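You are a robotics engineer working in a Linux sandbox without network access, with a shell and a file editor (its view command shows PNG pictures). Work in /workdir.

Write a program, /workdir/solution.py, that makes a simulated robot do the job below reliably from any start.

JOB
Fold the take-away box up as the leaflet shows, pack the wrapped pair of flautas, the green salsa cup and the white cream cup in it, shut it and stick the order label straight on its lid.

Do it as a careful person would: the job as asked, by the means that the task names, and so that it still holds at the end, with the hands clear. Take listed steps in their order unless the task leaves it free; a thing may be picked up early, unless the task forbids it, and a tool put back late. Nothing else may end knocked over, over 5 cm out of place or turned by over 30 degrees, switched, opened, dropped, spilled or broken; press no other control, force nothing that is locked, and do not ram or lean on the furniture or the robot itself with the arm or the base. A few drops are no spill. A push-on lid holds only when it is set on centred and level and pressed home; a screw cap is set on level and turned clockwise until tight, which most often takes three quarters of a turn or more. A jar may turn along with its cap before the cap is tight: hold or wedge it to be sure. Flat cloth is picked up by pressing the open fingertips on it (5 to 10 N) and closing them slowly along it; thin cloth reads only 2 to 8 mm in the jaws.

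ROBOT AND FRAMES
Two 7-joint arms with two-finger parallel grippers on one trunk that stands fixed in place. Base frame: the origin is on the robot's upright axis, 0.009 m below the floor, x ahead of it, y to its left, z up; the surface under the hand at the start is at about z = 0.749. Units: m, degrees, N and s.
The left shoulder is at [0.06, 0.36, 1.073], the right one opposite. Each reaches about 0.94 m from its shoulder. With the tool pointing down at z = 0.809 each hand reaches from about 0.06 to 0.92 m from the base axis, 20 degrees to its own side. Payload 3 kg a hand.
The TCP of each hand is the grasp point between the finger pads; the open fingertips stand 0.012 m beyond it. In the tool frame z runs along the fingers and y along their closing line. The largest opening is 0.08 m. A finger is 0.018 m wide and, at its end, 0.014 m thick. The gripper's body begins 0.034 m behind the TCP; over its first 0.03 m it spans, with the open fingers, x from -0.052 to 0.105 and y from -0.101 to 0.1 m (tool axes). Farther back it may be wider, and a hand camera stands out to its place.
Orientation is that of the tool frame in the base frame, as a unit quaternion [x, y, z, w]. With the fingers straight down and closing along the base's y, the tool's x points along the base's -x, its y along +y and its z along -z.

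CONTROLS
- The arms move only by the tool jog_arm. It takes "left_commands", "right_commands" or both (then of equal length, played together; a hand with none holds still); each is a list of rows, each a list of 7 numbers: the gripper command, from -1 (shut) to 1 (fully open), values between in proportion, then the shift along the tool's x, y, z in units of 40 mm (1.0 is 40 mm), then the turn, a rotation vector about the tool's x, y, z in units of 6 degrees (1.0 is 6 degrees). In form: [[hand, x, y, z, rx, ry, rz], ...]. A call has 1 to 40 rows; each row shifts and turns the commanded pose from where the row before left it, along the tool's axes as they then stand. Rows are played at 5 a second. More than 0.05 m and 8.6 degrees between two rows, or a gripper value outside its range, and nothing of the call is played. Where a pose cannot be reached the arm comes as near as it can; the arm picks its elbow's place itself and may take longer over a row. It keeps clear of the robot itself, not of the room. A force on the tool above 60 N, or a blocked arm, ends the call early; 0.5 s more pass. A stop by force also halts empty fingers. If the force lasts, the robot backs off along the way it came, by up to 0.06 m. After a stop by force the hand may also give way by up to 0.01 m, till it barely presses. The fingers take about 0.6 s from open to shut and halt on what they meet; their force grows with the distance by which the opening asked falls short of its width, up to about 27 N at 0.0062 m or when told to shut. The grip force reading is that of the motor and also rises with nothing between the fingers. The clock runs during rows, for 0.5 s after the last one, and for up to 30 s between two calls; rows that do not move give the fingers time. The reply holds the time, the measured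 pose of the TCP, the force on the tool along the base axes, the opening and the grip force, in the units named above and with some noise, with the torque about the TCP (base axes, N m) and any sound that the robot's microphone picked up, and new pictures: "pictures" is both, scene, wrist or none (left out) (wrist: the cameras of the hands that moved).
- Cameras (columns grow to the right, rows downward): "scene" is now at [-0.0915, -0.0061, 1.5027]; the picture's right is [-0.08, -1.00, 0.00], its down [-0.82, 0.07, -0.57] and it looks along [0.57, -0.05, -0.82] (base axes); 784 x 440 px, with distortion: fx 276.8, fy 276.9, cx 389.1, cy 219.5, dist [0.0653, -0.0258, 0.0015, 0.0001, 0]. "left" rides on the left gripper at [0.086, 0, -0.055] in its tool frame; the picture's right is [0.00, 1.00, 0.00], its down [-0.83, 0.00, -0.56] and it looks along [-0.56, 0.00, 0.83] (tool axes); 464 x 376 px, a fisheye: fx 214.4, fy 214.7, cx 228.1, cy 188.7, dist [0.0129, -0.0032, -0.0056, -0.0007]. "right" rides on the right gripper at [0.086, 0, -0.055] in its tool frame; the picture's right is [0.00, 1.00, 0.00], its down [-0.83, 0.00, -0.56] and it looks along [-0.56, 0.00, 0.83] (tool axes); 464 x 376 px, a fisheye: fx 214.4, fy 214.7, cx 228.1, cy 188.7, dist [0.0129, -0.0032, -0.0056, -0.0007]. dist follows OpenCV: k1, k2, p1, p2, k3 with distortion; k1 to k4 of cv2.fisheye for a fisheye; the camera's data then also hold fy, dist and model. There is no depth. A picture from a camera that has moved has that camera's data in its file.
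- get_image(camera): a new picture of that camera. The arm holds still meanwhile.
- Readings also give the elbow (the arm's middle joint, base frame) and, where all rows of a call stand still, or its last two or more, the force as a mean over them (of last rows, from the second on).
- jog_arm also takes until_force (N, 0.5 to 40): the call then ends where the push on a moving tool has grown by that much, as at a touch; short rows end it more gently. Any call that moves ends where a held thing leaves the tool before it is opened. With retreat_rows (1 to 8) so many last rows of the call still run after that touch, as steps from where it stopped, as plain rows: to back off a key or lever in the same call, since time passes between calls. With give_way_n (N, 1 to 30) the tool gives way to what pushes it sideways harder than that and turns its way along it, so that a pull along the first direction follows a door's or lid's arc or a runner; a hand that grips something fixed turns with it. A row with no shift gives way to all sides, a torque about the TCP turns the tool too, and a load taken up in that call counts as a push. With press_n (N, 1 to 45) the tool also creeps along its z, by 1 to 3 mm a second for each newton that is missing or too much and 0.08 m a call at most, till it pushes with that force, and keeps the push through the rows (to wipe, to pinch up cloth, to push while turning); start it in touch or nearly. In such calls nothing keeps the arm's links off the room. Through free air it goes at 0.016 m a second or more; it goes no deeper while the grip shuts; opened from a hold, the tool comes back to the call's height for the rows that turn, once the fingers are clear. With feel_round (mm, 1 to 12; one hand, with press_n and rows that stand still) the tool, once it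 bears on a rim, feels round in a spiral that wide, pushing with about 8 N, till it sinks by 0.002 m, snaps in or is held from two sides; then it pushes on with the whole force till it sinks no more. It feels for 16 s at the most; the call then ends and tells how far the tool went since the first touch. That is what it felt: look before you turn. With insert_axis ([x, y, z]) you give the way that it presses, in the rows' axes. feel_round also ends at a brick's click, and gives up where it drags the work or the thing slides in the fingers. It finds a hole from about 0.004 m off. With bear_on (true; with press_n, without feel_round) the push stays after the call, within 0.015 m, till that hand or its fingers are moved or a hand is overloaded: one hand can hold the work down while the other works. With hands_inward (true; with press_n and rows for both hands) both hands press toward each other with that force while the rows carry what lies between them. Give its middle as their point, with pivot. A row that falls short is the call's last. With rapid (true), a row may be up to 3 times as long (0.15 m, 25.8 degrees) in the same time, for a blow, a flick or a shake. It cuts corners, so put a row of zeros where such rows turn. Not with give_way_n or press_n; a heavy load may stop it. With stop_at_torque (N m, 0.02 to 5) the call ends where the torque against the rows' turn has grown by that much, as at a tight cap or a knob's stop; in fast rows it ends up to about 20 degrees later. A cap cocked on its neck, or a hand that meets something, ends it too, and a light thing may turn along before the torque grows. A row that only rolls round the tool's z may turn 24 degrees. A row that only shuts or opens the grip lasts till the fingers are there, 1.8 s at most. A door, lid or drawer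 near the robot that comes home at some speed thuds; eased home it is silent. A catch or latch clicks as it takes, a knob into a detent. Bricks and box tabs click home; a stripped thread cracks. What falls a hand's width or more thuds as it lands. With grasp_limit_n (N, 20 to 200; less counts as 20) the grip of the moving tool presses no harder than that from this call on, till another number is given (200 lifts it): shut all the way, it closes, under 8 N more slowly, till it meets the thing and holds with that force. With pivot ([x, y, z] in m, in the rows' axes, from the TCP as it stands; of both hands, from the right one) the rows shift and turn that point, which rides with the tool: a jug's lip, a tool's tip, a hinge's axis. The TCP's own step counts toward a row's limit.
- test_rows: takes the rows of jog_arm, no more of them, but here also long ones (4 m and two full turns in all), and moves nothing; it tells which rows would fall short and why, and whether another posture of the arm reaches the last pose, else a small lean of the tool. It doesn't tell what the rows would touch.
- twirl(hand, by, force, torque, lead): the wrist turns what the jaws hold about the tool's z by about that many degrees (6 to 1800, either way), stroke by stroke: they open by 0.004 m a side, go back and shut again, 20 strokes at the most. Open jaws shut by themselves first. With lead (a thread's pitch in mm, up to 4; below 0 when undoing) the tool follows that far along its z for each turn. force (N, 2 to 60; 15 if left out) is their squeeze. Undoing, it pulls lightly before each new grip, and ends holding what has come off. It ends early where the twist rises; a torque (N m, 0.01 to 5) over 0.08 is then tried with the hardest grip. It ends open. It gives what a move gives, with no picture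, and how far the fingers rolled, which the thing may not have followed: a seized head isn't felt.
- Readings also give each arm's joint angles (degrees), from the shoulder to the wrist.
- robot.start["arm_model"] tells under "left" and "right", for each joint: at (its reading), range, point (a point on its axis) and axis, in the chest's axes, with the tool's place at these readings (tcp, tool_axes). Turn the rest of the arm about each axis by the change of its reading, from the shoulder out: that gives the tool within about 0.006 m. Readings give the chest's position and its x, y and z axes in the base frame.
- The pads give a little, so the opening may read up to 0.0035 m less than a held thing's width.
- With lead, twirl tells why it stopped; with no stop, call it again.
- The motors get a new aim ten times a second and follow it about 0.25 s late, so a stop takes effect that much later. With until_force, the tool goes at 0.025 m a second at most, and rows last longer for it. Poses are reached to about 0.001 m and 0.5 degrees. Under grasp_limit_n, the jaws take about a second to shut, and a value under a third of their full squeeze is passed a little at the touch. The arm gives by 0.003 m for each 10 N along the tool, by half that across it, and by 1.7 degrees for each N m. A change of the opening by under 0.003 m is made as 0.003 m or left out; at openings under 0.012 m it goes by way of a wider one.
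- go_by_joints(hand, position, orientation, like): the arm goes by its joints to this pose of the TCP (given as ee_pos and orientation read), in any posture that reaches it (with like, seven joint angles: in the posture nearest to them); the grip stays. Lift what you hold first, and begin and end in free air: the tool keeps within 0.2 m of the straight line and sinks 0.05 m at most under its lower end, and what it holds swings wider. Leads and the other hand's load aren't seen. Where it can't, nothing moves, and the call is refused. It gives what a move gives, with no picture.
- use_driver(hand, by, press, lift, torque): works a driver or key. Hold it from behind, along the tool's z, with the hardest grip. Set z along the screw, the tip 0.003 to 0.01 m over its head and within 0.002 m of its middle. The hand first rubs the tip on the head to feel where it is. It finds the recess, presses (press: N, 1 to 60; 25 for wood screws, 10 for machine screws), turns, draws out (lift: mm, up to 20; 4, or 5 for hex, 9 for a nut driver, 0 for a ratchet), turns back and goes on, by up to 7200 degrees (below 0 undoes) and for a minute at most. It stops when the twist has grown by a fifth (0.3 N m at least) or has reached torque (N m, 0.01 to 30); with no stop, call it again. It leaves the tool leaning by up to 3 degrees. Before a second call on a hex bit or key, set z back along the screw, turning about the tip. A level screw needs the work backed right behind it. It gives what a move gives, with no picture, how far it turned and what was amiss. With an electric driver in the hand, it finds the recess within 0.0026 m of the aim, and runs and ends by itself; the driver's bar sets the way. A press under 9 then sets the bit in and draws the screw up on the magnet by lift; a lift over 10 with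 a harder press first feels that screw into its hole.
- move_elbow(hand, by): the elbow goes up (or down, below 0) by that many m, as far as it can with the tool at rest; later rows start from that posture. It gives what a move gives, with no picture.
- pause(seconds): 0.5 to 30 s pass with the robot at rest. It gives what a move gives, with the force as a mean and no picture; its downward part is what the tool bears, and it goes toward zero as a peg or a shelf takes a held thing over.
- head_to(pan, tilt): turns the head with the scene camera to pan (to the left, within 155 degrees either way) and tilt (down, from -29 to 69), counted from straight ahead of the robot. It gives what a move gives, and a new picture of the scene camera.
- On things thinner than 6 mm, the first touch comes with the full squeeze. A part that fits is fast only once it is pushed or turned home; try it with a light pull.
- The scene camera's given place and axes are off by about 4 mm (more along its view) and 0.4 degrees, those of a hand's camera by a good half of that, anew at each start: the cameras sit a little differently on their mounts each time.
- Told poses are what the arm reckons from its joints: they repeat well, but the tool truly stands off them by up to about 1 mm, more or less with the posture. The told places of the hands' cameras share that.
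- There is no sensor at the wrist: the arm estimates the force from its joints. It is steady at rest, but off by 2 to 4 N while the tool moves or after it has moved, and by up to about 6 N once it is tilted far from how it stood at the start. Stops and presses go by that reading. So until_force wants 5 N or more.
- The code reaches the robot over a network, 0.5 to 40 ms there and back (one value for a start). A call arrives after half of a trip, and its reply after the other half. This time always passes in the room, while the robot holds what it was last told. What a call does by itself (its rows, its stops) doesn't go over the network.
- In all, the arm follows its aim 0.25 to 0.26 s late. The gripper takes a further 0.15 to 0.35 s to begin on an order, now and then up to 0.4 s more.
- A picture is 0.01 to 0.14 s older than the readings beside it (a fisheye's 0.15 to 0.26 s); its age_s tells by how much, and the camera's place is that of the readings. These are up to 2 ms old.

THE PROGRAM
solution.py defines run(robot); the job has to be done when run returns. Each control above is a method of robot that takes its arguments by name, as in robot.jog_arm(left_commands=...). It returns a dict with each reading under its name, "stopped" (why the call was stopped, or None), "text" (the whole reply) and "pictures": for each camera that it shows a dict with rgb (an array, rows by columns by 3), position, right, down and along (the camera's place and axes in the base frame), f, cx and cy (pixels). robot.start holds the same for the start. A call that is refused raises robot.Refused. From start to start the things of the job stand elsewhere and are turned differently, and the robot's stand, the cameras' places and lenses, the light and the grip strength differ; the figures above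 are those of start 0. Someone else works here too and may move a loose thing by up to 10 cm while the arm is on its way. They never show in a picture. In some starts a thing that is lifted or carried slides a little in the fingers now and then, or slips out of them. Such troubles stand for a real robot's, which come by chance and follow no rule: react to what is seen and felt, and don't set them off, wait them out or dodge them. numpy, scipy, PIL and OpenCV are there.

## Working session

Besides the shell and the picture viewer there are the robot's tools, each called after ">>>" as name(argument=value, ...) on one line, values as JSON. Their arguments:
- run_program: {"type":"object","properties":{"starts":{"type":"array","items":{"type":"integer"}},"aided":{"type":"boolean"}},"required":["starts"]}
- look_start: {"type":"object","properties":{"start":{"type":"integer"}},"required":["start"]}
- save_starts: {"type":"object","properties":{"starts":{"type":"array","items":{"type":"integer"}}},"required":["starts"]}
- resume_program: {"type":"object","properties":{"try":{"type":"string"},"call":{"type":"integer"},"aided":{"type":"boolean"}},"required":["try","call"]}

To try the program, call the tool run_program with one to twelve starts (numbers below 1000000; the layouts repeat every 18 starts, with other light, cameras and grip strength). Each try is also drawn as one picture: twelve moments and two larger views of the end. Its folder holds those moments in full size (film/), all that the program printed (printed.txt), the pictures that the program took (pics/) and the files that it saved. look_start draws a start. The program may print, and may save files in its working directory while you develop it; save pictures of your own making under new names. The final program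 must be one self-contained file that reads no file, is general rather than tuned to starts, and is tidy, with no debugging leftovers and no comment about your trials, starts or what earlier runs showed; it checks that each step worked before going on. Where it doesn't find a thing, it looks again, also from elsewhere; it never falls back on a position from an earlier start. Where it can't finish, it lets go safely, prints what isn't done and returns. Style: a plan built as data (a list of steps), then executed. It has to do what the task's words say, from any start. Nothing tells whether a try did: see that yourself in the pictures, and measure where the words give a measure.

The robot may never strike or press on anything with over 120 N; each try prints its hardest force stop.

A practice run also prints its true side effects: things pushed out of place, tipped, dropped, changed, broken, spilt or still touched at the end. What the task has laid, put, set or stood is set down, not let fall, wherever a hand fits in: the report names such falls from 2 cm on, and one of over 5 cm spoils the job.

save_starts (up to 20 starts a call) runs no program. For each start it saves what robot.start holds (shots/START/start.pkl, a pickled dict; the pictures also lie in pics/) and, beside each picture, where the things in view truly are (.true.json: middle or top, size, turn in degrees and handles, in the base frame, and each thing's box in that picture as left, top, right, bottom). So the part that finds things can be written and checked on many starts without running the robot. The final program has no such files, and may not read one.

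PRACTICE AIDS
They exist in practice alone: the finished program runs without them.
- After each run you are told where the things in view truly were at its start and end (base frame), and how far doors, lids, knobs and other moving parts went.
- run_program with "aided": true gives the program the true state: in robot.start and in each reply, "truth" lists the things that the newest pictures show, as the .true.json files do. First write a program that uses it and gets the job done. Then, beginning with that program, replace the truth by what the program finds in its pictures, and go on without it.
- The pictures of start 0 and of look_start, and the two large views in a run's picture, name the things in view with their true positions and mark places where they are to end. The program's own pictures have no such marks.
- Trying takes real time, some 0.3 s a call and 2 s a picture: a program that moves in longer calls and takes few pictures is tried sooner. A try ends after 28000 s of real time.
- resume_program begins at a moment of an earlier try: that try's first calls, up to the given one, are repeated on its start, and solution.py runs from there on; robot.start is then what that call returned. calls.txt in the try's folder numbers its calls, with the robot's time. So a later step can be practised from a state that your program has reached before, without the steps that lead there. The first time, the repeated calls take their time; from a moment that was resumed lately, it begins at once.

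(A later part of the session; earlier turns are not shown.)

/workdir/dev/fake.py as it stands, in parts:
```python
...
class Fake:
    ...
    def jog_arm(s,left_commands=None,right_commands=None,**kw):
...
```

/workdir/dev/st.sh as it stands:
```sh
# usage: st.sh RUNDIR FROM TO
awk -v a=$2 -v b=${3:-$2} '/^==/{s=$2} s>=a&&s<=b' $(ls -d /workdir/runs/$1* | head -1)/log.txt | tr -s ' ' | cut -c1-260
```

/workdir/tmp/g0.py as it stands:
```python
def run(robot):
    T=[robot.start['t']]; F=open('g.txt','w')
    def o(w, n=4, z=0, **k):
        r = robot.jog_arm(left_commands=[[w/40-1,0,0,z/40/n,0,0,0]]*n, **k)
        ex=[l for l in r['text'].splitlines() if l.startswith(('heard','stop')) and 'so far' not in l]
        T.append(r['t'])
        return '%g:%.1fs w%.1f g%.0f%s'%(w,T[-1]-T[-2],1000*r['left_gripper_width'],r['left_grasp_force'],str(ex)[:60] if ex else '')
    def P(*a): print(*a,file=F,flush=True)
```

>>> run_program(starts=[63,57,7,54], aided=true)

```text
start 63: the program ran to its end; ended at 300 s after 205 calls; force stops 0; side effects: order flautas broken; picture: runs/104_start63/film.png
truly, at the start (base frame, m): take-away box middle [0.531, 0.013, 0.749], turned -56.0 degrees; wrapped pair of flautas middle [0.447, 0.337, 0.768], turned 107.0 degrees; take-away box inside top [0.534, 0.015, 0.75], turned -56.0 degrees; green salsa cup middle [0.552, 0.327, 0.767], turned 107.0 degrees; white cream cup middle [0.53, 0.402, 0.767], turned 107.0 degrees; order label middle [0.5, -0.428, 0.822], turned -59.0 degrees; take-away box right inner wall middle [0.641, -0.153, 0.749], turned to 0.0 degrees (shut 90.0, open 0.0); take-away box right wall top middle [0.622, -0.124, 0.749], turned to 0.0 degrees (shut 90.0, open 0.0);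 take-away box right outer wall middle [0.603, -0.095, 0.749], turned to 0.0 degrees (shut 90.0, open 0.0); take-away box right front ear middle [0.522, -0.139, 0.749], turned to -0.0 degrees (shut 90.0, open 0.0); pink prep board middle [0.501, 0.353, 0.751], turned 107.0 degrees; take-away box left lid wing middle [0.624, 0.208, 0.749], turned to 0.0 degrees (shut 90.0, open 0.0); take-away box right back ear middle [0.675, -0.038, 0.749], turned to 0.0 degrees (shut 90.0, open 0.0); box leaflet middle [0.896, -0.093, 0.88], turned -101.0 degrees; take-away box left back ear middle [0.54, 0.166, 0.749], turned to 0.0 degrees (shut 90.0, open 0.0); label feeder middle [0.523, -0.415, 0.785], turned -59.0 degrees
truly, at the end (base frame, m): take-away box middle [0.531, 0.013, 0.749], turned -56.0 degrees; wrapped pair of flautas middle [0.447, 0.337, 0.768], turned 106.0 degrees; take-away box inside top [0.534, 0.015, 0.75], turned -56.0 degrees; green salsa cup middle [0.552, 0.327, 0.767], turned 107.0 degrees; white cream cup middle [0.53, 0.402, 0.767], turned 107.0 degrees; order label middle [0.5, -0.428, 0.822], turned -59.0 degrees; pink prep board middle [0.501, 0.353, 0.751], turned 107.0 degrees; take-away box left inner wall middle [0.421, 0.179, 0.749], turned to 0.0 degrees (shut 90.0, open 0.0); take-away box left wall top middle [0.44, 0.151, 0.749], turned to 0.0 degrees (shut 90.0, open 0.0); take-away box right outer wall middle [0.603, -0.095, 0.749], turned to 0.0 degrees (shut 90.0, open 0.0); take-away box right wall top middle [0.622, -0.124, 0.749], turned to 0.0 degrees (shut 90.0, open 0.0); take-away box left back ear middle [0.54, 0.166, 0.749], turned to 0.0 degrees (shut 90.0, open 0.0); take-away box right inner wall middle [0.641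, -0.153, 0.749], turned to 0.0 degrees (shut 90.0, open 0.0); take-away box right front ear middle [0.522, -0.139, 0.749], turned to -0.0 degrees (shut 90.0, open 0.0); take-away box right back ear middle [0.675, -0.038, 0.749], turned to 0.0 degrees (shut 90.0, open 0.0); take-away box left outer wall middle [0.459, 0.122, 0.749], turned to 0.0 degrees (shut 90.0, open 0.0)
truly, parts that move: take-away box right inner wall turns from 90 (shut) to 0 (open) degrees: 0 at the start, 0 to 0 on the way, 0 at the end; take-away box right wall top turns from 90 (shut) to 0 (open) degrees: 0 at the start, 0 to 0 on the way, 0 at the end; take-away box right outer wall turns from 90 (shut) to 0 (open) degrees: 0 at the start, 0 to 0 on the way, 0 at the end; take-away box right front ear turns from 90 (shut) to 0 (open) degrees: -0 at the start, -0 to -0 on the way, -0 at the end; take-away box left lid wing turns from 90 (shut) to 0 (open) degrees: 0 at the start, 0 to 0 on the way, 0 at the end; take-away box right back ear turns from 90 (shut) to 0 (open) degrees: 0 at the start, 0 to 0 on the way, 0 at the end; take-away box left back ear turns from 90 (shut) to 0 (open) degrees: 0 at the start, 0 to 0 on the way, 0 at the end; take-away box left inner wall turns from 90 (shut) to 0 (open) degrees: 0 at the start, 0 to 0 on the way, 0 at the end

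start 57: the program ran to its end; ended at 304 s after 208 calls; force stops 0; side effects: order flautas broken; picture: runs/104_start57/film.png
truly, at the start (base frame, m): take-away box middle [0.405, -0.004, 0.738], turned -112.0 degrees; wrapped pair of flautas middle [0.313, 0.335, 0.758], turned 85.0 degrees; take-away box inside top [0.408, -0.006, 0.74], turned -112.0 degrees; green salsa cup middle [0.408, 0.286, 0.757], turned 85.0 degrees; white cream cup middle [0.415, 0.367, 0.757], turned 85.0 degrees; order label middle [0.51, -0.446, 0.812], turned -47.0 degrees; take-away box right lid wing middle [0.535, -0.176, 0.738], turned to 0.0 degrees (shut 90.0, open 0.0); take-away box lid middle [0.576, -0.073, 0.738], turned to -0.0 degrees (shut 90.0, open 0.0); take-away box tuck flap middle [0.657, -0.106, 0.738], turned to -0.0 degrees (shut 90.0, open 0.0); take-away box right back ear middle [0.444, -0.152, 0.738], turned to 0.0 degrees (shut 90.0, open 0.0); take-away box back wall middle [0.491, -0.039, 0.738], turned to -0.0 degrees (shut 90.0, open 0.0); take-away box left lid wing middle [0.618, 0.029, 0.738], turned to 0.0 degrees (shut 90.0, open 0.0); striped tortilla cloth middle [0.578, 0.501, 0.755], its own corners [[0.688, 0.477, 0.741], [0.628, 0.551, 0.743], [0.534, 0.468, 0.744], [0.616, 0.501, 0.759]], 19% lying open; pink prep board middle [0.37, 0.33, 0.741], turned 85.0 degrees; take-away box right outer wall middle [0.356, -0.125, 0.738], turned to 0.0 degrees (shut 90.0, open 0.0); label feeder middle [0.529, -0.428, 0.774], turned -47.0 degrees
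truly, at the end (base frame, m): take-away box middle [0.405, -0.004, 0.738], turned -112.0 degrees; wrapped pair of flautas middle [0.343, 0.327, 0.758], turned 85.0 degrees; take-away box inside top [0.408, -0.006, 0.74], turned -112.0 degrees; green salsa cup middle [0.408, 0.286, 0.757], turned 85.0 degrees; white cream cup middle [0.415, 0.367, 0.757], turned 85.0 degrees; order label middle [0.51, -0.446, 0.812], turned -47.0 degrees; pink prep board middle [0.37, 0.33, 0.741], turned 85.0 degrees; take-away box right back ear middle [0.444, -0.152, 0.738], turned to 0.0 degrees (shut 90.0, open 0.0); take-away box left front ear middle [0.365, 0.144, 0.738], turned to -0.0 degrees (shut 90.0, open 0.0); take-away box right lid wing middle [0.535, -0.176, 0.738], turned to 0.0 degrees (shut 90.0, open 0.0); take-away box left inner wall middle [0.479, 0.181, 0.738], turned to 0.0 degrees (shut 90.0, open 0.0); take-away box left wall top middle [0.466, 0.149, 0.738], turned to 0.0 degrees (shut 90.0, open 0.0); take-away box right outer wall middle [0.356, -0.125, 0.738], turned to 0.0 degrees (shut 90.0, open 0.0); take-away box right wall top middle [0.343, -0.157, 0.738], turned to 0.0 degrees (shut 90.0, open 0.0); take-away box back wall middle [0.491, -0.039, 0.738], turned to -0.0 degrees (shut 90.0, open 0.0); take-away box lid middle [0.576, -0.073, 0.738], turned to -0.0 degrees (shut 90.0, open 0.0)
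truly, parts that move: take-away box right lid wing turns from 90 (shut) to 0 (open) degrees: 0 at the start, 0 to 0 on the way, 0 at the end; take-away box lid turns from 90 (shut) to 0 (open) degrees: -0 at the start, -0 to -0 on the way, -0 at the end; take-away box tuck flap turns from 90 (shut) to 0 (open) degrees: -0 at the start, -0 to -0 on the way, -0 at the end; take-away box right back ear turns from 90 (shut) to 0 (open) degrees: 0 at the start, 0 to 0 on the way, 0 at the end; take-away box back wall turns from 90 (shut) to 0 (open) degrees: -0 at the start, -0 to -0 on the way, -0 at the end; take-away box left lid wing turns from 90 (shut) to 0 (open) degrees: 0 at the start, 0 to 0 on the way, 0 at the end; take-away box right outer wall turns from 90 (shut) to 0 (open) degrees: 0 at the start, 0 to 0 on the way, 0 at the end; take-away box left inner wall turns from 90 (shut) to 0 (open) degrees: 0 at the start, 0 to 0 on the way, 0 at the end

start 7: the program ran to its end; ended at 300 s after 210 calls; force stops 0; side effects: none; picture: runs/104_start7/film.png
truly, at the start (base frame, m): take-away box middle [0.571, -0.103, 0.742], turned -148.0 degrees; wrapped pair of flautas middle [0.519, 0.273, 0.761], turned 2.0 degrees; take-away box inside top [0.573, -0.106, 0.743], turned -148.0 degrees; green salsa cup middle [0.48, 0.174, 0.761], turned 2.0 degrees; white cream cup middle [0.565, 0.177, 0.761], turned 2.0 degrees; order label middle [0.439, -0.562, 0.815], turned -115.0 degrees; pink prep board middle [0.521, 0.217, 0.744], turned 2.0 degrees; take-away box lid middle [0.668, -0.26, 0.742], turned to 0.0 degrees (shut 90.0, open 0.0); take-away box back wall middle [0.62, -0.182, 0.742], turned to -0.0 degrees (shut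 90.0, open 0.0); take-away box right lid wing middle [0.574, -0.318, 0.742], turned to 0.0 degrees (shut 90.0, open 0.0); take-away box right back ear middle [0.515, -0.245, 0.742], turned to 0.0 degrees (shut 90.0, open 0.0); take-away box tuck flap middle [0.714, -0.335, 0.742], turned to -0.0 degrees (shut 90.0, open 0.0); take-away box left front ear middle [0.627, 0.04, 0.742], turned to -0.0 degrees (shut 90.0, open 0.0); take-away box left lid wing middle [0.762, -0.203, 0.742], turned to 0.0 degrees (shut 90.0, open 0.0); take-away box right outer wall middle [0.46, -0.171, 0.742], turned to 0.0 degrees (shut 90.0, open 0.0); take-away box left back ear middle [0.723, -0.117, 0.742], turned to 0.0 degrees (shut 90.0, open 0.0)
truly, at the end (base frame, m): take-away box middle [0.571, -0.103, 0.742], turned -148.0 degrees; wrapped pair of flautas middle [0.526, 0.245, 0.761], turned 2.0 degrees; take-away box inside top [0.573, -0.106, 0.743], turned -148.0 degrees; green salsa cup middle [0.481, 0.174, 0.761], turned 2.0 degrees; white cream cup middle [0.565, 0.177, 0.761], turned 2.0 degrees; order label middle [0.439, -0.562, 0.815], turned -115.0 degrees; pink prep board middle [0.521, 0.217, 0.744], turned 2.0 degrees; take-away box right lid wing middle [0.574, -0.318, 0.742], turned to 0.0 degrees (shut 90.0, open 0.0); take-away box lid middle [0.668, -0.26, 0.742], turned to 0.0 degrees (shut 90.0, open 0.0); take-away box tuck flap middle [0.714, -0.335, 0.742], turned to -0.0 degrees (shut 90.0, open 0.0); take-away box back wall middle [0.62, -0.182, 0.742], turned to -0.0 degrees (shut 90.0, open 0.0); take-away box right back ear middle [0.515, -0.245, 0.742], turned to 0.0 degrees (shut 90.0, open 0.0); take-away box left front ear middle [0.627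, 0.04, 0.742], turned to -0.0 degrees (shut 90.0, open 0.0); take-away box left lid wing middle [0.762, -0.203, 0.742], turned to 0.0 degrees (shut 90.0, open 0.0); take-away box front wall middle [0.522, -0.024, 0.742], turned to 0.0 degrees (shut 90.0, open 0.0); take-away box right outer wall middle [0.46, -0.171, 0.742], turned to 0.0 degrees (shut 90.0, open 0.0)
truly, parts that move: take-away box lid turns from 90 (shut) to 0 (open) degrees: 0 at the start, 0 to 0 on the way, 0 at the end; take-away box back wall turns from 90 (shut) to 0 (open) degrees: -0 at the start, -0 to -0 on the way, -0 at the end; take-away box right lid wing turns from 90 (shut) to 0 (open) degrees: 0 at the start, 0 to 0 on the way, 0 at the end; take-away box right back ear turns from 90 (shut) to 0 (open) degrees: 0 at the start, 0 to 0 on the way, 0 at the end; take-away box tuck flap turns from 90 (shut) to 0 (open) degrees: -0 at the start, -0 to -0 on the way, -0 at the end; take-away box left front ear turns from 90 (shut) to 0 (open) degrees: -0 at the start, -0 to -0 on the way, -0 at the end; take-away box left lid wing turns from 90 (shut) to 0 (open) degrees: 0 at the start, 0 to 0 on the way, 0 at the end; take-away box right outer wall turns from 90 (shut) to 0 (open) degrees: 0 at the start, 0 to 0 on the way, 0 at the end

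start 54: the program ran to its end; ended at 293 s after 204 calls; force stops 0; side effects: none; picture: runs/104_start54/film.png
truly, at the start (base frame, m): take-away box middle [0.387, -0.082, 0.75], turned -80.0 degrees; wrapped pair of flautas middle [0.486, 0.282, 0.77], turned -81.0 degrees; take-away box inside top [0.391, -0.081, 0.752], turned -80.0 degrees; green salsa cup middle [0.379, 0.308, 0.769], turned -81.0 degrees; white cream cup middle [0.393, 0.223, 0.769], turned -81.0 degrees; order label middle [0.407, -0.47, 0.824], turned -85.0 degrees; pink prep board middle [0.428, 0.272, 0.753], turned -81.0 degrees; striped tortilla cloth middle [0.624, 0.428, 0.767], its own corners [[0.728, 0.387, 0.753], [0.68, 0.469, 0.755], [0.574, 0.402, 0.756], [0.661, 0.422, 0.771]], 19% lying open; take-away box right back ear middle [0.498, -0.187, 0.75], turned to 0.0 degrees (shut 90.0, open 0.0); take-away box right lid wing middle [0.588, -0.159, 0.75], turned to 0.0 degrees (shut 90.0, open 0.0); take-away box left lid wing middle [0.551, 0.059, 0.75], turned to 0.0 degrees (shut 90.0, open 0.0); take-away box left back ear middle [0.456, 0.054, 0.75], turned to 0.0 degrees (shut 90.0, open 0.0); take-away box left inner wall middle [0.353, 0.115, 0.75], turned to 0.0 degrees (shut 90.0, open 0.0); take-away box right outer wall middle [0.409, -0.21, 0.75], turned to 0.0 degrees (shut 90.0, open 0.0); take-away box right wall top middle [0.415, -0.244, 0.75], turned to 0.0 degrees (shut 90.0, open 0.0); take-away box back wall middle [0.478, -0.066, 0.75], turned to -0.0 degrees (shut 90.0, open 0.0)
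truly, at the end (base frame, m): take-away box middle [0.387, -0.082, 0.75], turned -80.0 degrees; wrapped pair of flautas middle [0.488, 0.283, 0.77], turned -82.0 degrees; take-away box inside top [0.391, -0.081, 0.752], turned -80.0 degrees; green salsa cup middle [0.379, 0.308, 0.769], turned -81.0 degrees; white cream cup middle [0.393, 0.223, 0.769], turned -81.0 degrees; order label middle [0.407, -0.47, 0.824], turned -85.0 degrees; pink prep board middle [0.428, 0.272, 0.753], turned -81.0 degrees; take-away box right back ear middle [0.498, -0.187, 0.75], turned to 0.0 degrees (shut 90.0, open 0.0); take-away box right wall top middle [0.415, -0.244, 0.75], turned to 0.0 degrees (shut 90.0, open 0.0); take-away box right outer wall middle [0.409, -0.21, 0.75], turned to 0.0 degrees (shut 90.0, open 0.0); take-away box right inner wall middle [0.42, -0.278, 0.75], turned to 0.0 degrees (shut 90.0, open 0.0); striped tortilla cloth middle [0.624, 0.428, 0.767], its own corners [[0.728, 0.387, 0.753], [0.68, 0.469, 0.755], [0.574, 0.402, 0.756], [0.661, 0.422, 0.771]], 19% lying open; take-away box left inner wall middle [0.353, 0.115, 0.75], turned to 0.0 degrees (shut 90.0, open 0.0); take-away box right lid wing middle [0.588, -0.159, 0.75], turned to 0.0 degrees (shut 90.0, open 0.0); take-away box left back ear middle [0.456, 0.054, 0.75], turned to 0.0 degrees (shut 90.0, open 0.0); take-away box left lid wing middle [0.551, 0.059, 0.75], turned to 0.0 degrees (shut 90.0, open 0.0)
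truly, parts that move: take-away box right back ear turns from 90 (shut) to 0 (open) degrees: 0 at the start, 0 to 0 on the way, 0 at the end; take-away box right lid wing turns from 90 (shut) to 0 (open) degrees: 0 at the start, 0 to 0 on the way, 0 at the end; take-away box left lid wing turns from 90 (shut) to 0 (open) degrees: 0 at the start, 0 to 0 on the way, 0 at the end; take-away box left back ear turns from 90 (shut) to 0 (open) degrees: 0 at the start, 0 to 0 on the way, 0 at the end; take-away box left inner wall turns from 90 (shut) to 0 (open) degrees: 0 at the start, 0 to 0 on the way, 0 at the end; take-away box right outer wall turns from 90 (shut) to 0 (open) degrees: 0 at the start, 0 to 0 on the way, 0 at the end; take-away box right wall top turns from 90 (shut) to 0 (open) degrees: 0 at the start, 0 to 0 on the way, 0 at the end; take-away box back wall turns from 90 (shut) to 0 (open) degrees: -0 at the start, -0 to -0 on the way, -0 at the end
```

```bash
cd /workdir; for d in runs/104*; do echo $d; grep -h -A3 "TROUBLE" $d/log.txt;  grep -h "CURVE" $d/log.txt | cut -c7-600; done
```

```text
runs/104_start54
47 -2.0/5>-2.0/6 -2.2/6>-2.2/6 -2.2/6>-2.2/6 -2.2/6 -2.2/6 -2.2/6 -2.2/6 -2.2/6 -2.2/7 -2.2/6 -2.2/6 -2.2/6 -2.2/6 -2.2/6 -2.2/6 -2.2/6 -2.2/6 -2.2/6 -2.2/6 -2.2/6
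48 -1.8/4>-1.8/4 -1.5/4>-1.5/3 -1.8/4>-1.8/4 -1.5/3 -1.8/4 -1.5/3 -1.8/4 -1.5/4
46 -3.0/9>-3.0/10 -2.7/8>-2.7/8 -2.7/8>-2.7/7 -2.7/8 -2.7/8 -2.7/8
48 -1.5/3>-1.5/3 -1.8/4>-1.8/4
runs/104_start57
47 -2.5/9>-2.5/9>-2.3/9 -2.1/7>-2.1/8 -1.9/6>-1.9/6 -3.0/0 -3.0/0 -3.0/0 -3.0/0 -3.0/0 -3.0/0 -3.0/0 -3.0/0 -3.0/0 -3.0/0 -3.0/0 -3.0/0 -3.0/0 -3.0/0 -3.0/0 -3.0/0 -3.0/0
48 -1.9/0>-1.9/0 -1.9/0>-1.9/0 -1.9/0>-1.9/0 -1.9/0 -1.9/0 -1.9/0 -1.9/0 -1.9/0
46 -4.0/0>-4.0/0 -4.0/0>-4.0/0 -4.0/0>-4.0/0 -4.0/0 -4.0/0 -4.0/0
48 -1.9/0>-1.9/0 -1.9/0>-1.9/0
runs/104_start63
47 -3.2/0>-3.2/0 -3.2/0>-3.2/0 -3.2/0>-3.2/0 -3.2/0 -3.2/0 -3.2/0 -3.2/0 -3.2/0 -3.2/0 -3.2/0 -3.2/0 -3.2/0 -3.2/0 -3.2/0 -3.2/0 -3.2/0 -3.2/0 -3.2/0 -3.2/0 -3.2/0
48 -2.1/0>-2.1/0 -2.1/0>-2.1/0 -2.1/0>-2.1/0 -2.1/0 -2.1/0 -2.1/0 -2.1/0 -2.1/0
46 -3.9/0>-3.9/0 -3.9/0>-3.9/0 -3.9/0>-3.9/0 -3.9/0 -3.9/0 -3.9/0
48 -2.1/0>-2.1/0 -2.1/0>-2.1/0
runs/104_start7
47 -2.1/4>-2.1/4 -2.5/4>-2.5/4>-2.3/4 -2.5/4>-2.5/4 -2.5/4 -2.9/6 -2.1/4 -2.5/4>-2.3/4 -2.5/4 -2.5/5 -2.6/5 -2.1/4 -2.5/4 -2.5/4 -2.5/4 -2.9/6 -2.1/3 -2.3/4 -2.5/5 -2.5/4 -2.7/5
48 -1.6/2>-1.6/2 -1.6/2>-1.6/2 -1.6/2>-0.8/0>-2.0/0 -1.6/3 -1.6/3 -1.6/2 -1.6/3 -1.6/2
46 -2.7/6>-2.7/6 -2.7/5>-2.7/6 -2.7/6>-2.7/5 -2.7/6 -2.7/6 -2.7/6
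48 -1.6/2>-1.6/2 -1.6/2>-1.6/2
```

```bash
cd /workdir; sh dev/st.sh 104_start63 1 | sed -n 10,26p; sed -n 22,40p runs/104_start63/calls.txt | awk '{if(p)printf "%d:%.1f%s ",$1,$2-p,substr($4,1,1); p=$2}'; echo;  sh dev/st.sh 104_start57 1 | sed -n 20,36p; sed -n 22,50p runs/104_start57/calls.txt | awk '{if(p)printf "%d:%.1f%s ",$1,$2-p,substr($4,1,1); p=$2}'; echo; sed -n 105,120p runs/103_start3/calls.txt | awk '{if(p)printf "%d:%.1f%s ",$1,$2-p,substr($4,1,1); p=$2}'
```

```text
 t22 L[0 0 40] w69.8 
 look 5 left box[0 0 2] y0 t0
 flautas [449 331 -73] err [ 2.2 -6.2 0. ]
 t25 L[0 0 36] w67.0 
 t27 L[0 0 8] w67.0 
 t28 L[0 0 8] w79.9 
 t30 L[0 0 8] w46.8 
 t33 L[0 0 20] w46.8 
 t35 L[0 0 8] w46.8 
 t36 L[0 0 8] w79.9 
 t37 L[0 0 8] w46.8 
 t40 L[0 0 20] w46.8 
 t42 L[0 0 8] w46.8 
 t44 L[0 0 8] w79.9 
 t45 L[0 0 8] w46.8 
 t48 L[0 0 20] w46.8 
 t50 L[0 0 8] w46.8 
23:1.7j 24:1.4j 25:1.2j 26:0.7j 27:2.7j 28:1.1p 29:1.0j 30:1.5j 31:1.1j 32:2.8j 33:1.1p 34:1.0j 35:1.7j 36:1.1j 37:2.8j 38:1.0p 39:1.0j 40:1.7j 
 t36 L[0 0 20] w47.5 g9 
 t38 L[0 0 8] w47.7 g9 
 t40 L[0 0 8] w79.6 
 t42 L[0 0 8] w47.9 g7 
 t44 L[0 0 20] w47.9 g8 
 t46 L[0 0 8] w47.9 g7 
 t48 L[0 0 8] w79.8 
 t49 L[0 0 8] w48.1 g6 
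 t52 L[0 0 20] w48.1 g6 
 t54 L[0 0 8] w48.1 g6 stopped in row 2 (left hand): TOUCH 
 t55 L[0 0 8] w80.0 
 t58 L[0 0 8] w47.0 
 t60 L[0 0 20] w47.0 
 t62 L[0 0 8] w47.0 
 t64 L[0 0 8] w80.0 
 t65 L[0 0 8] w47.0 
 t68 L[0 0 20] w47.0 
23:1.0p 24:0.0g 25:1.5j 26:1.8j 27:1.5j 28:1.3j 29:2.8j 30:1.0p 31:1.0j 32:1.7j 33:1.6j 34:2.7j 35:1.0p 36:1.0j 37:1.6j 38:1.3j 39:2.7j 40:1.0p 41:1.4j 42:1.2j 43:1.3j 44:0.8j 45:2.7j 46:1.0p 47:1.0j 48:1.6j 49:1.1j 50:2.7j 
106:1.2j 107:1.3j 108:2.9j 109:1.2j 110:1.3j 111:2.9j 112:1.1j 113:1.4j 114:2.9j 115:1.1j 116:1.4j 117:2.9j 118:1.1j 119:1.4j 120:2.9j 
```

```bash
cd /workdir; sed -n 23,50p runs/102_start7/calls.txt | awk '{if(p)printf "%d:%.1f%s ",$1,$2-p,substr($4,1,1); p=$2}'; echo; sed -n 75,90p runs/102_start7/calls.txt | awk '{if(p)printf "%d:%.1f%s ",$1,$2-p,substr($4,1,1); p=$2}'; echo;  sed -n 23,30p runs/102_start63/calls.txt | awk '{if(p)printf "%d:%.1f%s ",$1,$2-p,substr($4,1,1); p=$2}'
(echo "import time"; cat tmp/g0.py) > solution.py; cat >> solution.py <<'E'
    for w,n in ((47,25),(48,10),(49,5),(46,5)):
        for k in range(n):
            o(80,3,z=-3); a=o(w,1,z=3); time.sleep(3); P(a,o(w,2,z=-5),o(w,2,z=5)[8:])
    o(70)
E
```

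```text
24:0.0g 25:1.0j 26:1.7j 27:0.9j 28:1.5j 29:1.5p 30:0.9j 31:1.4j 32:1.6p 33:0.9j 34:0.9j 35:1.5p 36:1.0j 37:0.9j 38:1.5p 39:1.1j 40:1.3j 41:1.6p 42:0.9j 43:1.4j 44:1.5p 45:1.2j 46:1.4j 47:1.5p 48:0.9j 49:1.0j 50:1.5p 
76:1.9j 77:1.5p 78:1.1j 79:2.0j 80:1.5p 81:1.1j 82:1.9j 83:1.6p 84:0.9j 85:2.1j 86:1.5p 87:1.0j 88:1.9j 89:1.5p 90:0.9j 
24:0.0g 25:1.5j 26:1.7j 27:1.0j 28:1.5j 29:1.6p 30:0.9j 
```

>>> resume_program(try="104_start63", call=24)

```text
start 63: the program ran to its end; ended at 355 s after 181 calls; force stops 0; side effects: order flautas broken; picture: runs/105_start63/film.png
truly, at the start (base frame, m): take-away box middle [0.531, 0.013, 0.749], turned -56.0 degrees; wrapped pair of flautas middle [0.447, 0.337, 0.768], turned 107.0 degrees; take-away box inside top [0.534, 0.015, 0.75], turned -56.0 degrees; green salsa cup middle [0.552, 0.327, 0.767], turned 107.0 degrees; white cream cup middle [0.53, 0.402, 0.767], turned 107.0 degrees; order label middle [0.5, -0.428, 0.822], turned -59.0 degrees; take-away box right inner wall middle [0.641, -0.153, 0.749], turned to 0.0 degrees (shut 90.0, open 0.0); take-away box right wall top middle [0.622, -0.124, 0.749], turned to 0.0 degrees (shut 90.0, open 0.0); take-away box right outer wall middle [0.603, -0.095, 0.749], turned to 0.0 degrees (shut 90.0, open 0.0); take-away box right front ear middle [0.522, -0.139, 0.749], turned to -0.0 degrees (shut 90.0, open 0.0); pink prep board middle [0.501, 0.353, 0.751], turned 107.0 degrees; take-away box left lid wing middle [0.624, 0.208, 0.749], turned to 0.0 degrees (shut 90.0, open 0.0); take-away box right back ear middle [0.675, -0.038, 0.749], turned to 0.0 degrees (shut 90.0, open 0.0); box leaflet middle [0.896, -0.093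, 0.88], turned -101.0 degrees; take-away box left back ear middle [0.54, 0.166, 0.749], turned to 0.0 degrees (shut 90.0, open 0.0); label feeder middle [0.523, -0.415, 0.785], turned -59.0 degrees
truly, at the end (base frame, m): take-away box middle [0.531, 0.013, 0.749], turned -56.0 degrees; wrapped pair of flautas middle [0.447, 0.337, 0.768], turned 106.0 degrees; take-away box inside top [0.534, 0.015, 0.75], turned -56.0 degrees; green salsa cup middle [0.552, 0.327, 0.767], turned 107.0 degrees; white cream cup middle [0.53, 0.402, 0.767], turned 107.0 degrees; order label middle [0.5, -0.428, 0.822], turned -59.0 degrees; pink prep board middle [0.501, 0.353, 0.751], turned 107.0 degrees; take-away box left inner wall middle [0.421, 0.179, 0.749], turned to 0.0 degrees (shut 90.0, open 0.0); take-away box left wall top middle [0.44, 0.151, 0.749], turned to 0.0 degrees (shut 90.0, open 0.0); take-away box right outer wall middle [0.603, -0.095, 0.749], turned to 0.0 degrees (shut 90.0, open 0.0); take-away box right wall top middle [0.622, -0.124, 0.749], turned to 0.0 degrees (shut 90.0, open 0.0); take-away box left back ear middle [0.54, 0.166, 0.749], turned to 0.0 degrees (shut 90.0, open 0.0); take-away box right inner wall middle [0.641, -0.153, 0.749], turned to 0.0 degrees (shut 90.0, open 0.0); take-away box right front ear middle [0.522, -0.139, 0.749], turned to -0.0 degrees (shut 90.0, open 0.0); take-away box right back ear middle [0.675, -0.038, 0.749], turned to 0.0 degrees (shut 90.0, open 0.0); take-away box left outer wall middle [0.459, 0.122, 0.749], turned to 0.0 degrees (shut 90.0, open 0.0)
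truly, parts that move: take-away box right inner wall turns from 90 (shut) to 0 (open) degrees: 0 at the start, 0 to 0 on the way, 0 at the end; take-away box right wall top turns from 90 (shut) to 0 (open) degrees: 0 at the start, 0 to 0 on the way, 0 at the end; take-away box right outer wall turns from 90 (shut) to 0 (open) degrees: 0 at the start, 0 to 0 on the way, 0 at the end; take-away box right front ear turns from 90 (shut) to 0 (open) degrees: -0 at the start, -0 to -0 on the way, -0 at the end; take-away box left lid wing turns from 90 (shut) to 0 (open) degrees: 0 at the start, 0 to 0 on the way, 0 at the end; take-away box right back ear turns from 90 (shut) to 0 (open) degrees: 0 at the start, 0 to 0 on the way, 0 at the end; take-away box left back ear turns from 90 (shut) to 0 (open) degrees: 0 at the start, 0 to 0 on the way, 0 at the end; take-away box left inner wall turns from 90 (shut) to 0 (open) degrees: 0 at the start, 0 to 0 on the way, 0 at the end
```

```bash
cd /workdir; cat $(ls -d runs/* | tail -1)/g.txt
```

```text
47:1.4s w41.0 g14['stopped in row 1 (left hand): the held thing left the tool 47:3.9s w46.8 g0 w46.8 g0
47:1.2s w46.8 g0 47:3.9s w46.8 g0 w46.8 g0
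47:1.2s w46.8 g0 47:3.9s w46.8 g0 w46.8 g0
47:1.2s w46.8 g0 47:4.0s w46.8 g0 w46.8 g0
47:1.2s w46.8 g0 47:4.0s w46.8 g0 w46.8 g0
47:1.3s w46.8 g0 47:3.9s w46.8 g0 w46.8 g0
47:1.3s w46.8 g0 47:3.9s w46.8 g0 w46.8 g0
47:1.3s w46.8 g0 47:3.9s w46.8 g0 w46.8 g0
47:1.2s w46.8 g0 47:3.9s w46.8 g0 w46.8 g0
47:1.2s w46.8 g0 47:3.9s w46.8 g0 w46.8 g0
47:1.2s w46.8 g0 47:3.9s w46.8 g0 w46.8 g0
47:1.2s w46.8 g0 47:3.9s w46.8 g0 w46.8 g0
47:1.2s w46.8 g0 47:4.0s w46.8 g0 w46.8 g0
47:1.2s w46.8 g0 47:4.0s w46.8 g0 w46.8 g0
47:1.3s w46.8 g0 47:3.9s w46.8 g0 w46.8 g0
47:1.3s w46.8 g0 47:3.9s w46.8 g0 w46.8 g0
47:1.2s w46.8 g0 47:3.9s w46.8 g0 w46.8 g0
47:1.2s w46.8 g0 47:3.9s w46.8 g0 w46.8 g0
47:1.2s w46.8 g0 47:3.9s w46.8 g0 w46.8 g0
47:1.2s w46.8 g0 47:4.0s w46.8 g0 w46.8 g0
47:1.4s w46.8 g0 47:3.9s w46.8 g0 w46.8 g0
47:1.2s w46.8 g0 47:3.9s w46.8 g0 w46.8 g0
47:1.2s w46.8 g0 47:3.9s w46.8 g0 w46.8 g0
47:1.2s w46.8 g0 47:4.0s w46.8 g0 w46.8 g0
47:1.2s w46.8 g0 47:4.0s w46.8 g0 w46.8 g0
48:1.2s w47.9 g0 48:4.0s w47.9 g0 w47.9 g0
48:1.2s w47.9 g0 48:4.0s w47.9 g0 w47.9 g0
48:1.3s w47.9 g0 48:3.9s w47.9 g0 w47.9 g0
48:1.3s w47.9 g0 48:3.9s w47.9 g0 w47.9 g0
48:1.2s w47.9 g0 48:3.9s w47.9 g0 w47.9 g0
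48:1.2s w47.9 g0 48:3.9s w47.9 g0 w47.9 g0
48:1.2s w47.9 g0 48:3.9s w47.9 g0 w47.9 g0
48:1.2s w47.9 g0 48:3.9s w47.9 g0 w47.9 g0
48:1.3s w47.9 g0 48:3.9s w47.9 g0 w47.9 g0
48:1.2s w47.9 g0 48:3.9s w47.9 g0 w47.9 g0
49:1.2s w49.0 g0 49:3.9s w49.0 g0 w49.0 g0
49:1.2s w49.0 g0 49:4.0s w49.0 g0 w49.0 g0
49:1.2s w49.0 g0 49:4.0s w49.0 g0 w49.0 g0
49:1.3s w49.0 g0 49:3.9s w49.0 g0 w49.0 g0
49:1.3s w49.0 g0 49:3.9s w49.0 g0 w49.0 g0
46:1.3s w46.1 g0 46:3.9s w46.1 g0 w46.1 g0
46:1.2s w46.1 g0 46:3.9s w46.1 g0 w46.1 g0
46:1.2s w46.1 g0 46:3.9s w46.1 g0 w46.1 g0
46:1.2s w46.1 g0 46:3.9s w46.1 g0 w46.1 g0
46:1.2s w46.1 g0 46:4.0s w46.1 g0 w46.1 g0
```

```bash
cd /workdir
(echo "import time, numpy as np"; cat tmp/g0.py) > solution.py; cat >> solution.py <<'E'
    def q(w,n=1,z=0):
        r = robot.jog_arm(left_commands=[[w/40-1,0,0,z/40/n,0,0,0]]*n); q.r=r
        return '%.1f/%.0f%s'%(1000*r['left_gripper_width']-w,r['left_grasp_force'],'L' if r['stopped'] else '')
    for a,w,n in ((80,48,50),(60,48,30),(51,48,20)):
        s=[]
        for k in range(n):
            q(80); a<80 and q(a); time.sleep(k*0.037%0.3); s.append(q(w,3))
            if s[-3:]==[s[-1]]*3 and s[-1].endswith('/0'): break
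        P(a,w,*s)
    o(70)
E
```

```text
(no output)
```

>>> resume_program(try="104_start63", call=24)

```text
start 63: the program ran to its end; ended at 349 s after 251 calls; force stops 0; side effects: none; picture: runs/106_start63/film.png
truly, at the start (base frame, m): take-away box middle [0.531, 0.013, 0.749], turned -56.0 degrees; wrapped pair of flautas middle [0.447, 0.337, 0.768], turned 107.0 degrees; take-away box inside top [0.534, 0.015, 0.75], turned -56.0 degrees; green salsa cup middle [0.552, 0.327, 0.767], turned 107.0 degrees; white cream cup middle [0.53, 0.402, 0.767], turned 107.0 degrees; order label middle [0.5, -0.428, 0.822], turned -59.0 degrees; take-away box right inner wall middle [0.641, -0.153, 0.749], turned to 0.0 degrees (shut 90.0, open 0.0); take-away box right wall top middle [0.622, -0.124, 0.749], turned to 0.0 degrees (shut 90.0, open 0.0); take-away box right outer wall middle [0.603, -0.095, 0.749], turned to 0.0 degrees (shut 90.0, open 0.0); take-away box right front ear middle [0.522, -0.139, 0.749], turned to -0.0 degrees (shut 90.0, open 0.0); pink prep board middle [0.501, 0.353, 0.751], turned 107.0 degrees; take-away box left lid wing middle [0.624, 0.208, 0.749], turned to 0.0 degrees (shut 90.0, open 0.0); take-away box right back ear middle [0.675, -0.038, 0.749], turned to 0.0 degrees (shut 90.0, open 0.0); box leaflet middle [0.896, -0.093, 0.88], turned -101.0 degrees; take-away box left back ear middle [0.54, 0.166, 0.749], turned to 0.0 degrees (shut 90.0, open 0.0); label feeder middle [0.523, -0.415, 0.785], turned -59.0 degrees
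truly, at the end (base frame, m): take-away box middle [0.531, 0.013, 0.749], turned -56.0 degrees; wrapped pair of flautas middle [0.447, 0.339, 0.768], turned 106.0 degrees; take-away box inside top [0.534, 0.015, 0.75], turned -56.0 degrees; green salsa cup middle [0.552, 0.327, 0.767], turned 107.0 degrees; white cream cup middle [0.53, 0.402, 0.767], turned 107.0 degrees; order label middle [0.5, -0.428, 0.822], turned -59.0 degrees; pink prep board middle [0.502, 0.353, 0.751], turned 107.0 degrees; take-away box left inner wall middle [0.421, 0.179, 0.749], turned to 0.0 degrees (shut 90.0, open 0.0); take-away box left wall top middle [0.44, 0.151, 0.749], turned to 0.0 degrees (shut 90.0, open 0.0); take-away box right outer wall middle [0.603, -0.095, 0.749], turned to 0.0 degrees (shut 90.0, open 0.0); take-away box right wall top middle [0.622, -0.124, 0.749], turned to 0.0 degrees (shut 90.0, open 0.0); take-away box left back ear middle [0.54, 0.166, 0.749], turned to 0.0 degrees (shut 90.0, open 0.0); take-away box right inner wall middle [0.641, -0.153, 0.749], turned to 0.0 degrees (shut 90.0, open 0.0); take-away box right front ear middle [0.522, -0.139, 0.749], turned to -0.0 degrees (shut 90.0, open 0.0); take-away box right back ear middle [0.675, -0.038, 0.749], turned to 0.0 degrees (shut 90.0, open 0.0); take-away box left outer wall middle [0.459, 0.122, 0.749], turned to 0.0 degrees (shut 90.0, open 0.0)
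truly, parts that move: take-away box right inner wall turns from 90 (shut) to 0 (open) degrees: 0 at the start, 0 to 0 on the way, 0 at the end; take-away box right wall top turns from 90 (shut) to 0 (open) degrees: 0 at the start, 0 to 0 on the way, 0 at the end; take-away box right outer wall turns from 90 (shut) to 0 (open) degrees: 0 at the start, 0 to 0 on the way, 0 at the end; take-away box right front ear turns from 90 (shut) to 0 (open) degrees: -0 at the start, -0 to -0 on the way, -0 at the end; take-away box left lid wing turns from 90 (shut) to 0 (open) degrees: 0 at the start, 0 to 0 on the way, 0 at the end; take-away box right back ear turns from 90 (shut) to 0 (open) degrees: 0 at the start, 0 to 0 on the way, 0 at the end; take-away box left back ear turns from 90 (shut) to 0 (open) degrees: 0 at the start, 0 to 0 on the way, 0 at the end; take-away box left inner wall turns from 90 (shut) to 0 (open) degrees: 0 at the start, 0 to 0 on the way, 0 at the end
```

```bash
cd /workdir; cat $(ls -d runs/* | tail -1)/g.txt; (echo "import time, numpy as np"; cat tmp/g0.py) > solution.py; cat >> solution.py <<'E'
    def q(w,n=1,z=0):
        r = robot.jog_arm(left_commands=[[w/40-1,0,0,z/40/n,0,0,0]]*n); q.r=r
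        return '%.1f/%.0f%s F%.0f'%(1000*r['left_gripper_width']-w,r['left_grasp_force'],'L' if r['stopped'] else '',r['left_force'][2])
    for w in (48,48,48,47,47,47):
        s=[q(56),q(51),q(51,3,-20),q(w)]
        s=[q(w,2,z) for z in (7,2,2,2,2,2,3)]
        P(w,*s,'| lift',q(w,3,-20),q(w,3,20))
    o(70)
E
```

```text
80 48 -0.8/5L -0.5/5L 0.2/3 -0.8/6 -0.5/4L 0.2/3 -0.5/5 -0.5/5L -0.8/5 -0.5/4L 0.2/3 -0.5/5L 0.2/3 -0.5/5 -0.5/5 -0.5/4L 0.2/3 -0.5/5 -0.5/4L -0.5/5L -0.5/4L 0.2/3 -0.5/5 -0.5/5L -0.5/4L 0.2/3 -0.5/5 -0.8/6 -0.5/4L 0.2/3 -0.5/5 -0.5/5L 0.2/2 -0.5/5L -0.8/5 -0.5/5L 0.2/2 -0.5/5L -0.5/4L 0.2/3 -0.5/4L 0.2/3 -0.5/5L -0.8/6L -0.8/5 -0.5/5 -0.8/5L -0.5/4L 0.2/3 -0.5/5L
60 48 0.2/2 -0.5/5 -0.5/5L -0.5/4L 0.2/2 -0.5/4L -0.5/5L -0.5/4L 0.2/3 -0.5/6L -0.5/4L -0.5/4L 0.2/3 -0.5/5L 0.2/2 -0.5/5 -0.5/4L 0.2/2 -0.5/4L 0.2/2 -0.5/4L 0.2/2 -0.5/4L 0.2/2 -0.5/5L 0.2/3 -0.1/3L 0.2/2 -0.5/5L -0.5/5L
51 48 -0.5/4L 0.2/3 -0.8/6L -0.5/5L -0.5/4L 0.2/3 -0.5/5 -0.5/4L 0.2/2 -0.5/5L -0.5/4L 0.2/3 -0.5/5 -0.8/5 -0.5/4L -0.5/4L 0.2/3 -0.1/4L 0.2/2 -0.8/5
```

>>> resume_program(try="104_start63", call=24)

```text
start 63: the program ran to its end; ended at 109 s after 79 calls; force stops 0; side effects: order flautas broken; picture: runs/107_start63/film.png
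truly, at the start (base frame, m): take-away box middle [0.531, 0.013, 0.749], turned -56.0 degrees; wrapped pair of flautas middle [0.447, 0.337, 0.768], turned 107.0 degrees; take-away box inside top [0.534, 0.015, 0.75], turned -56.0 degrees; green salsa cup middle [0.552, 0.327, 0.767], turned 107.0 degrees; white cream cup middle [0.53, 0.402, 0.767], turned 107.0 degrees; order label middle [0.5, -0.428, 0.822], turned -59.0 degrees; take-away box right inner wall middle [0.641, -0.153, 0.749], turned to 0.0 degrees (shut 90.0, open 0.0); take-away box right wall top middle [0.622, -0.124, 0.749], turned to 0.0 degrees (shut 90.0, open 0.0); take-away box right outer wall middle [0.603, -0.095, 0.749], turned to 0.0 degrees (shut 90.0, open 0.0); take-away box right front ear middle [0.522, -0.139, 0.749], turned to -0.0 degrees (shut 90.0, open 0.0); pink prep board middle [0.501, 0.353, 0.751], turned 107.0 degrees; take-away box left lid wing middle [0.624, 0.208, 0.749], turned to 0.0 degrees (shut 90.0, open 0.0); take-away box right back ear middle [0.675, -0.038, 0.749], turned to 0.0 degrees (shut 90.0, open 0.0); box leaflet middle [0.896, -0.093, 0.88], turned -101.0 degrees; take-away box left back ear middle [0.54, 0.166, 0.749], turned to 0.0 degrees (shut 90.0, open 0.0); label feeder middle [0.523, -0.415, 0.785], turned -59.0 degrees
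truly, at the end (base frame, m): take-away box middle [0.531, 0.013, 0.749], turned -56.0 degrees; wrapped pair of flautas middle [0.449, 0.337, 0.768], turned 106.0 degrees; take-away box inside top [0.534, 0.015, 0.75], turned -56.0 degrees; green salsa cup middle [0.553, 0.327, 0.767], turned 107.0 degrees; white cream cup middle [0.531, 0.402, 0.767], turned 107.0 degrees; order label middle [0.5, -0.428, 0.822], turned -59.0 degrees; pink prep board middle [0.503, 0.353, 0.751], turned 107.0 degrees; take-away box left inner wall middle [0.421, 0.179, 0.749], turned to 0.0 degrees (shut 90.0, open 0.0); take-away box left wall top middle [0.44, 0.151, 0.749], turned to 0.0 degrees (shut 90.0, open 0.0); take-away box right outer wall middle [0.603, -0.095, 0.749], turned to 0.0 degrees (shut 90.0, open 0.0); take-away box right wall top middle [0.622, -0.124, 0.749], turned to 0.0 degrees (shut 90.0, open 0.0); take-away box left back ear middle [0.54, 0.166, 0.749], turned to 0.0 degrees (shut 90.0, open 0.0); take-away box right inner wall middle [0.641, -0.153, 0.749], turned to 0.0 degrees (shut 90.0, open 0.0); take-away box right front ear middle [0.522, -0.139, 0.749], turned to -0.0 degrees (shut 90.0, open 0.0); take-away box right back ear middle [0.675, -0.038, 0.749], turned to 0.0 degrees (shut 90.0, open 0.0); take-away box left outer wall middle [0.459, 0.122, 0.749], turned to 0.0 degrees (shut 90.0, open 0.0)
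truly, parts that move: take-away box right inner wall turns from 90 (shut) to 0 (open) degrees: 0 at the start, 0 to 0 on the way, 0 at the end; take-away box right wall top turns from 90 (shut) to 0 (open) degrees: 0 at the start, 0 to 0 on the way, 0 at the end; take-away box right outer wall turns from 90 (shut) to 0 (open) degrees: 0 at the start, 0 to 0 on the way, 0 at the end; take-away box right front ear turns from 90 (shut) to 0 (open) degrees: -0 at the start, -0 to -0 on the way, -0 at the end; take-away box left lid wing turns from 90 (shut) to 0 (open) degrees: 0 at the start, 0 to 0 on the way, 0 at the end; take-away box right back ear turns from 90 (shut) to 0 (open) degrees: 0 at the start, 0 to 0 on the way, 0 at the end; take-away box left back ear turns from 90 (shut) to 0 (open) degrees: 0 at the start, 0 to 0 on the way, 0 at the end; take-away box left inner wall turns from 90 (shut) to 0 (open) degrees: 0 at the start, 0 to 0 on the way, 0 at the end
```

```bash
cd /workdir; cat $(ls -d runs/* | tail -1)/g.txt
```

```text
48 -0.1/0 F1 -0.1/1 F3 0.2/0 F9 0.2/1 F12 -6.6/13 F10 0.2/0 F0 0.2/0 F1 | lift 0.2/0 F-0 0.2/0 F1
48 0.2/0 F-0 0.2/0 F0 0.2/0 F-0 0.2/0 F-0 0.2/0 F0 0.2/0 F0 0.2/0 F0 | lift 0.2/0 F0 0.2/0 F1
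48 0.2/0 F1 0.2/0 F1 0.2/0 F1 0.2/0 F1 0.2/0 F1 0.2/0 F2 0.2/0 F2 | lift 0.2/0 F1 0.2/0 F0
47 0.2/0 F0 0.2/0 F1 0.2/0 F1 0.2/0 F1 0.2/0 F2 0.2/0 F1 0.2/0 F1 | lift 0.2/0 F-1 0.2/0 F1
47 0.2/0 F2 0.2/0 F1 0.2/0 F1 0.2/0 F2 0.2/0 F1 0.2/0 F0 0.2/0 F-0 | lift 0.2/0 F-1 0.2/0 F0
47 0.2/0 F1 0.2/0 F0 0.2/0 F0 0.2/0 F-0 0.2/0 F-0 0.2/0 F0 0.2/0 F-0 | lift 0.2/0 F0 0.2/0 F0
```

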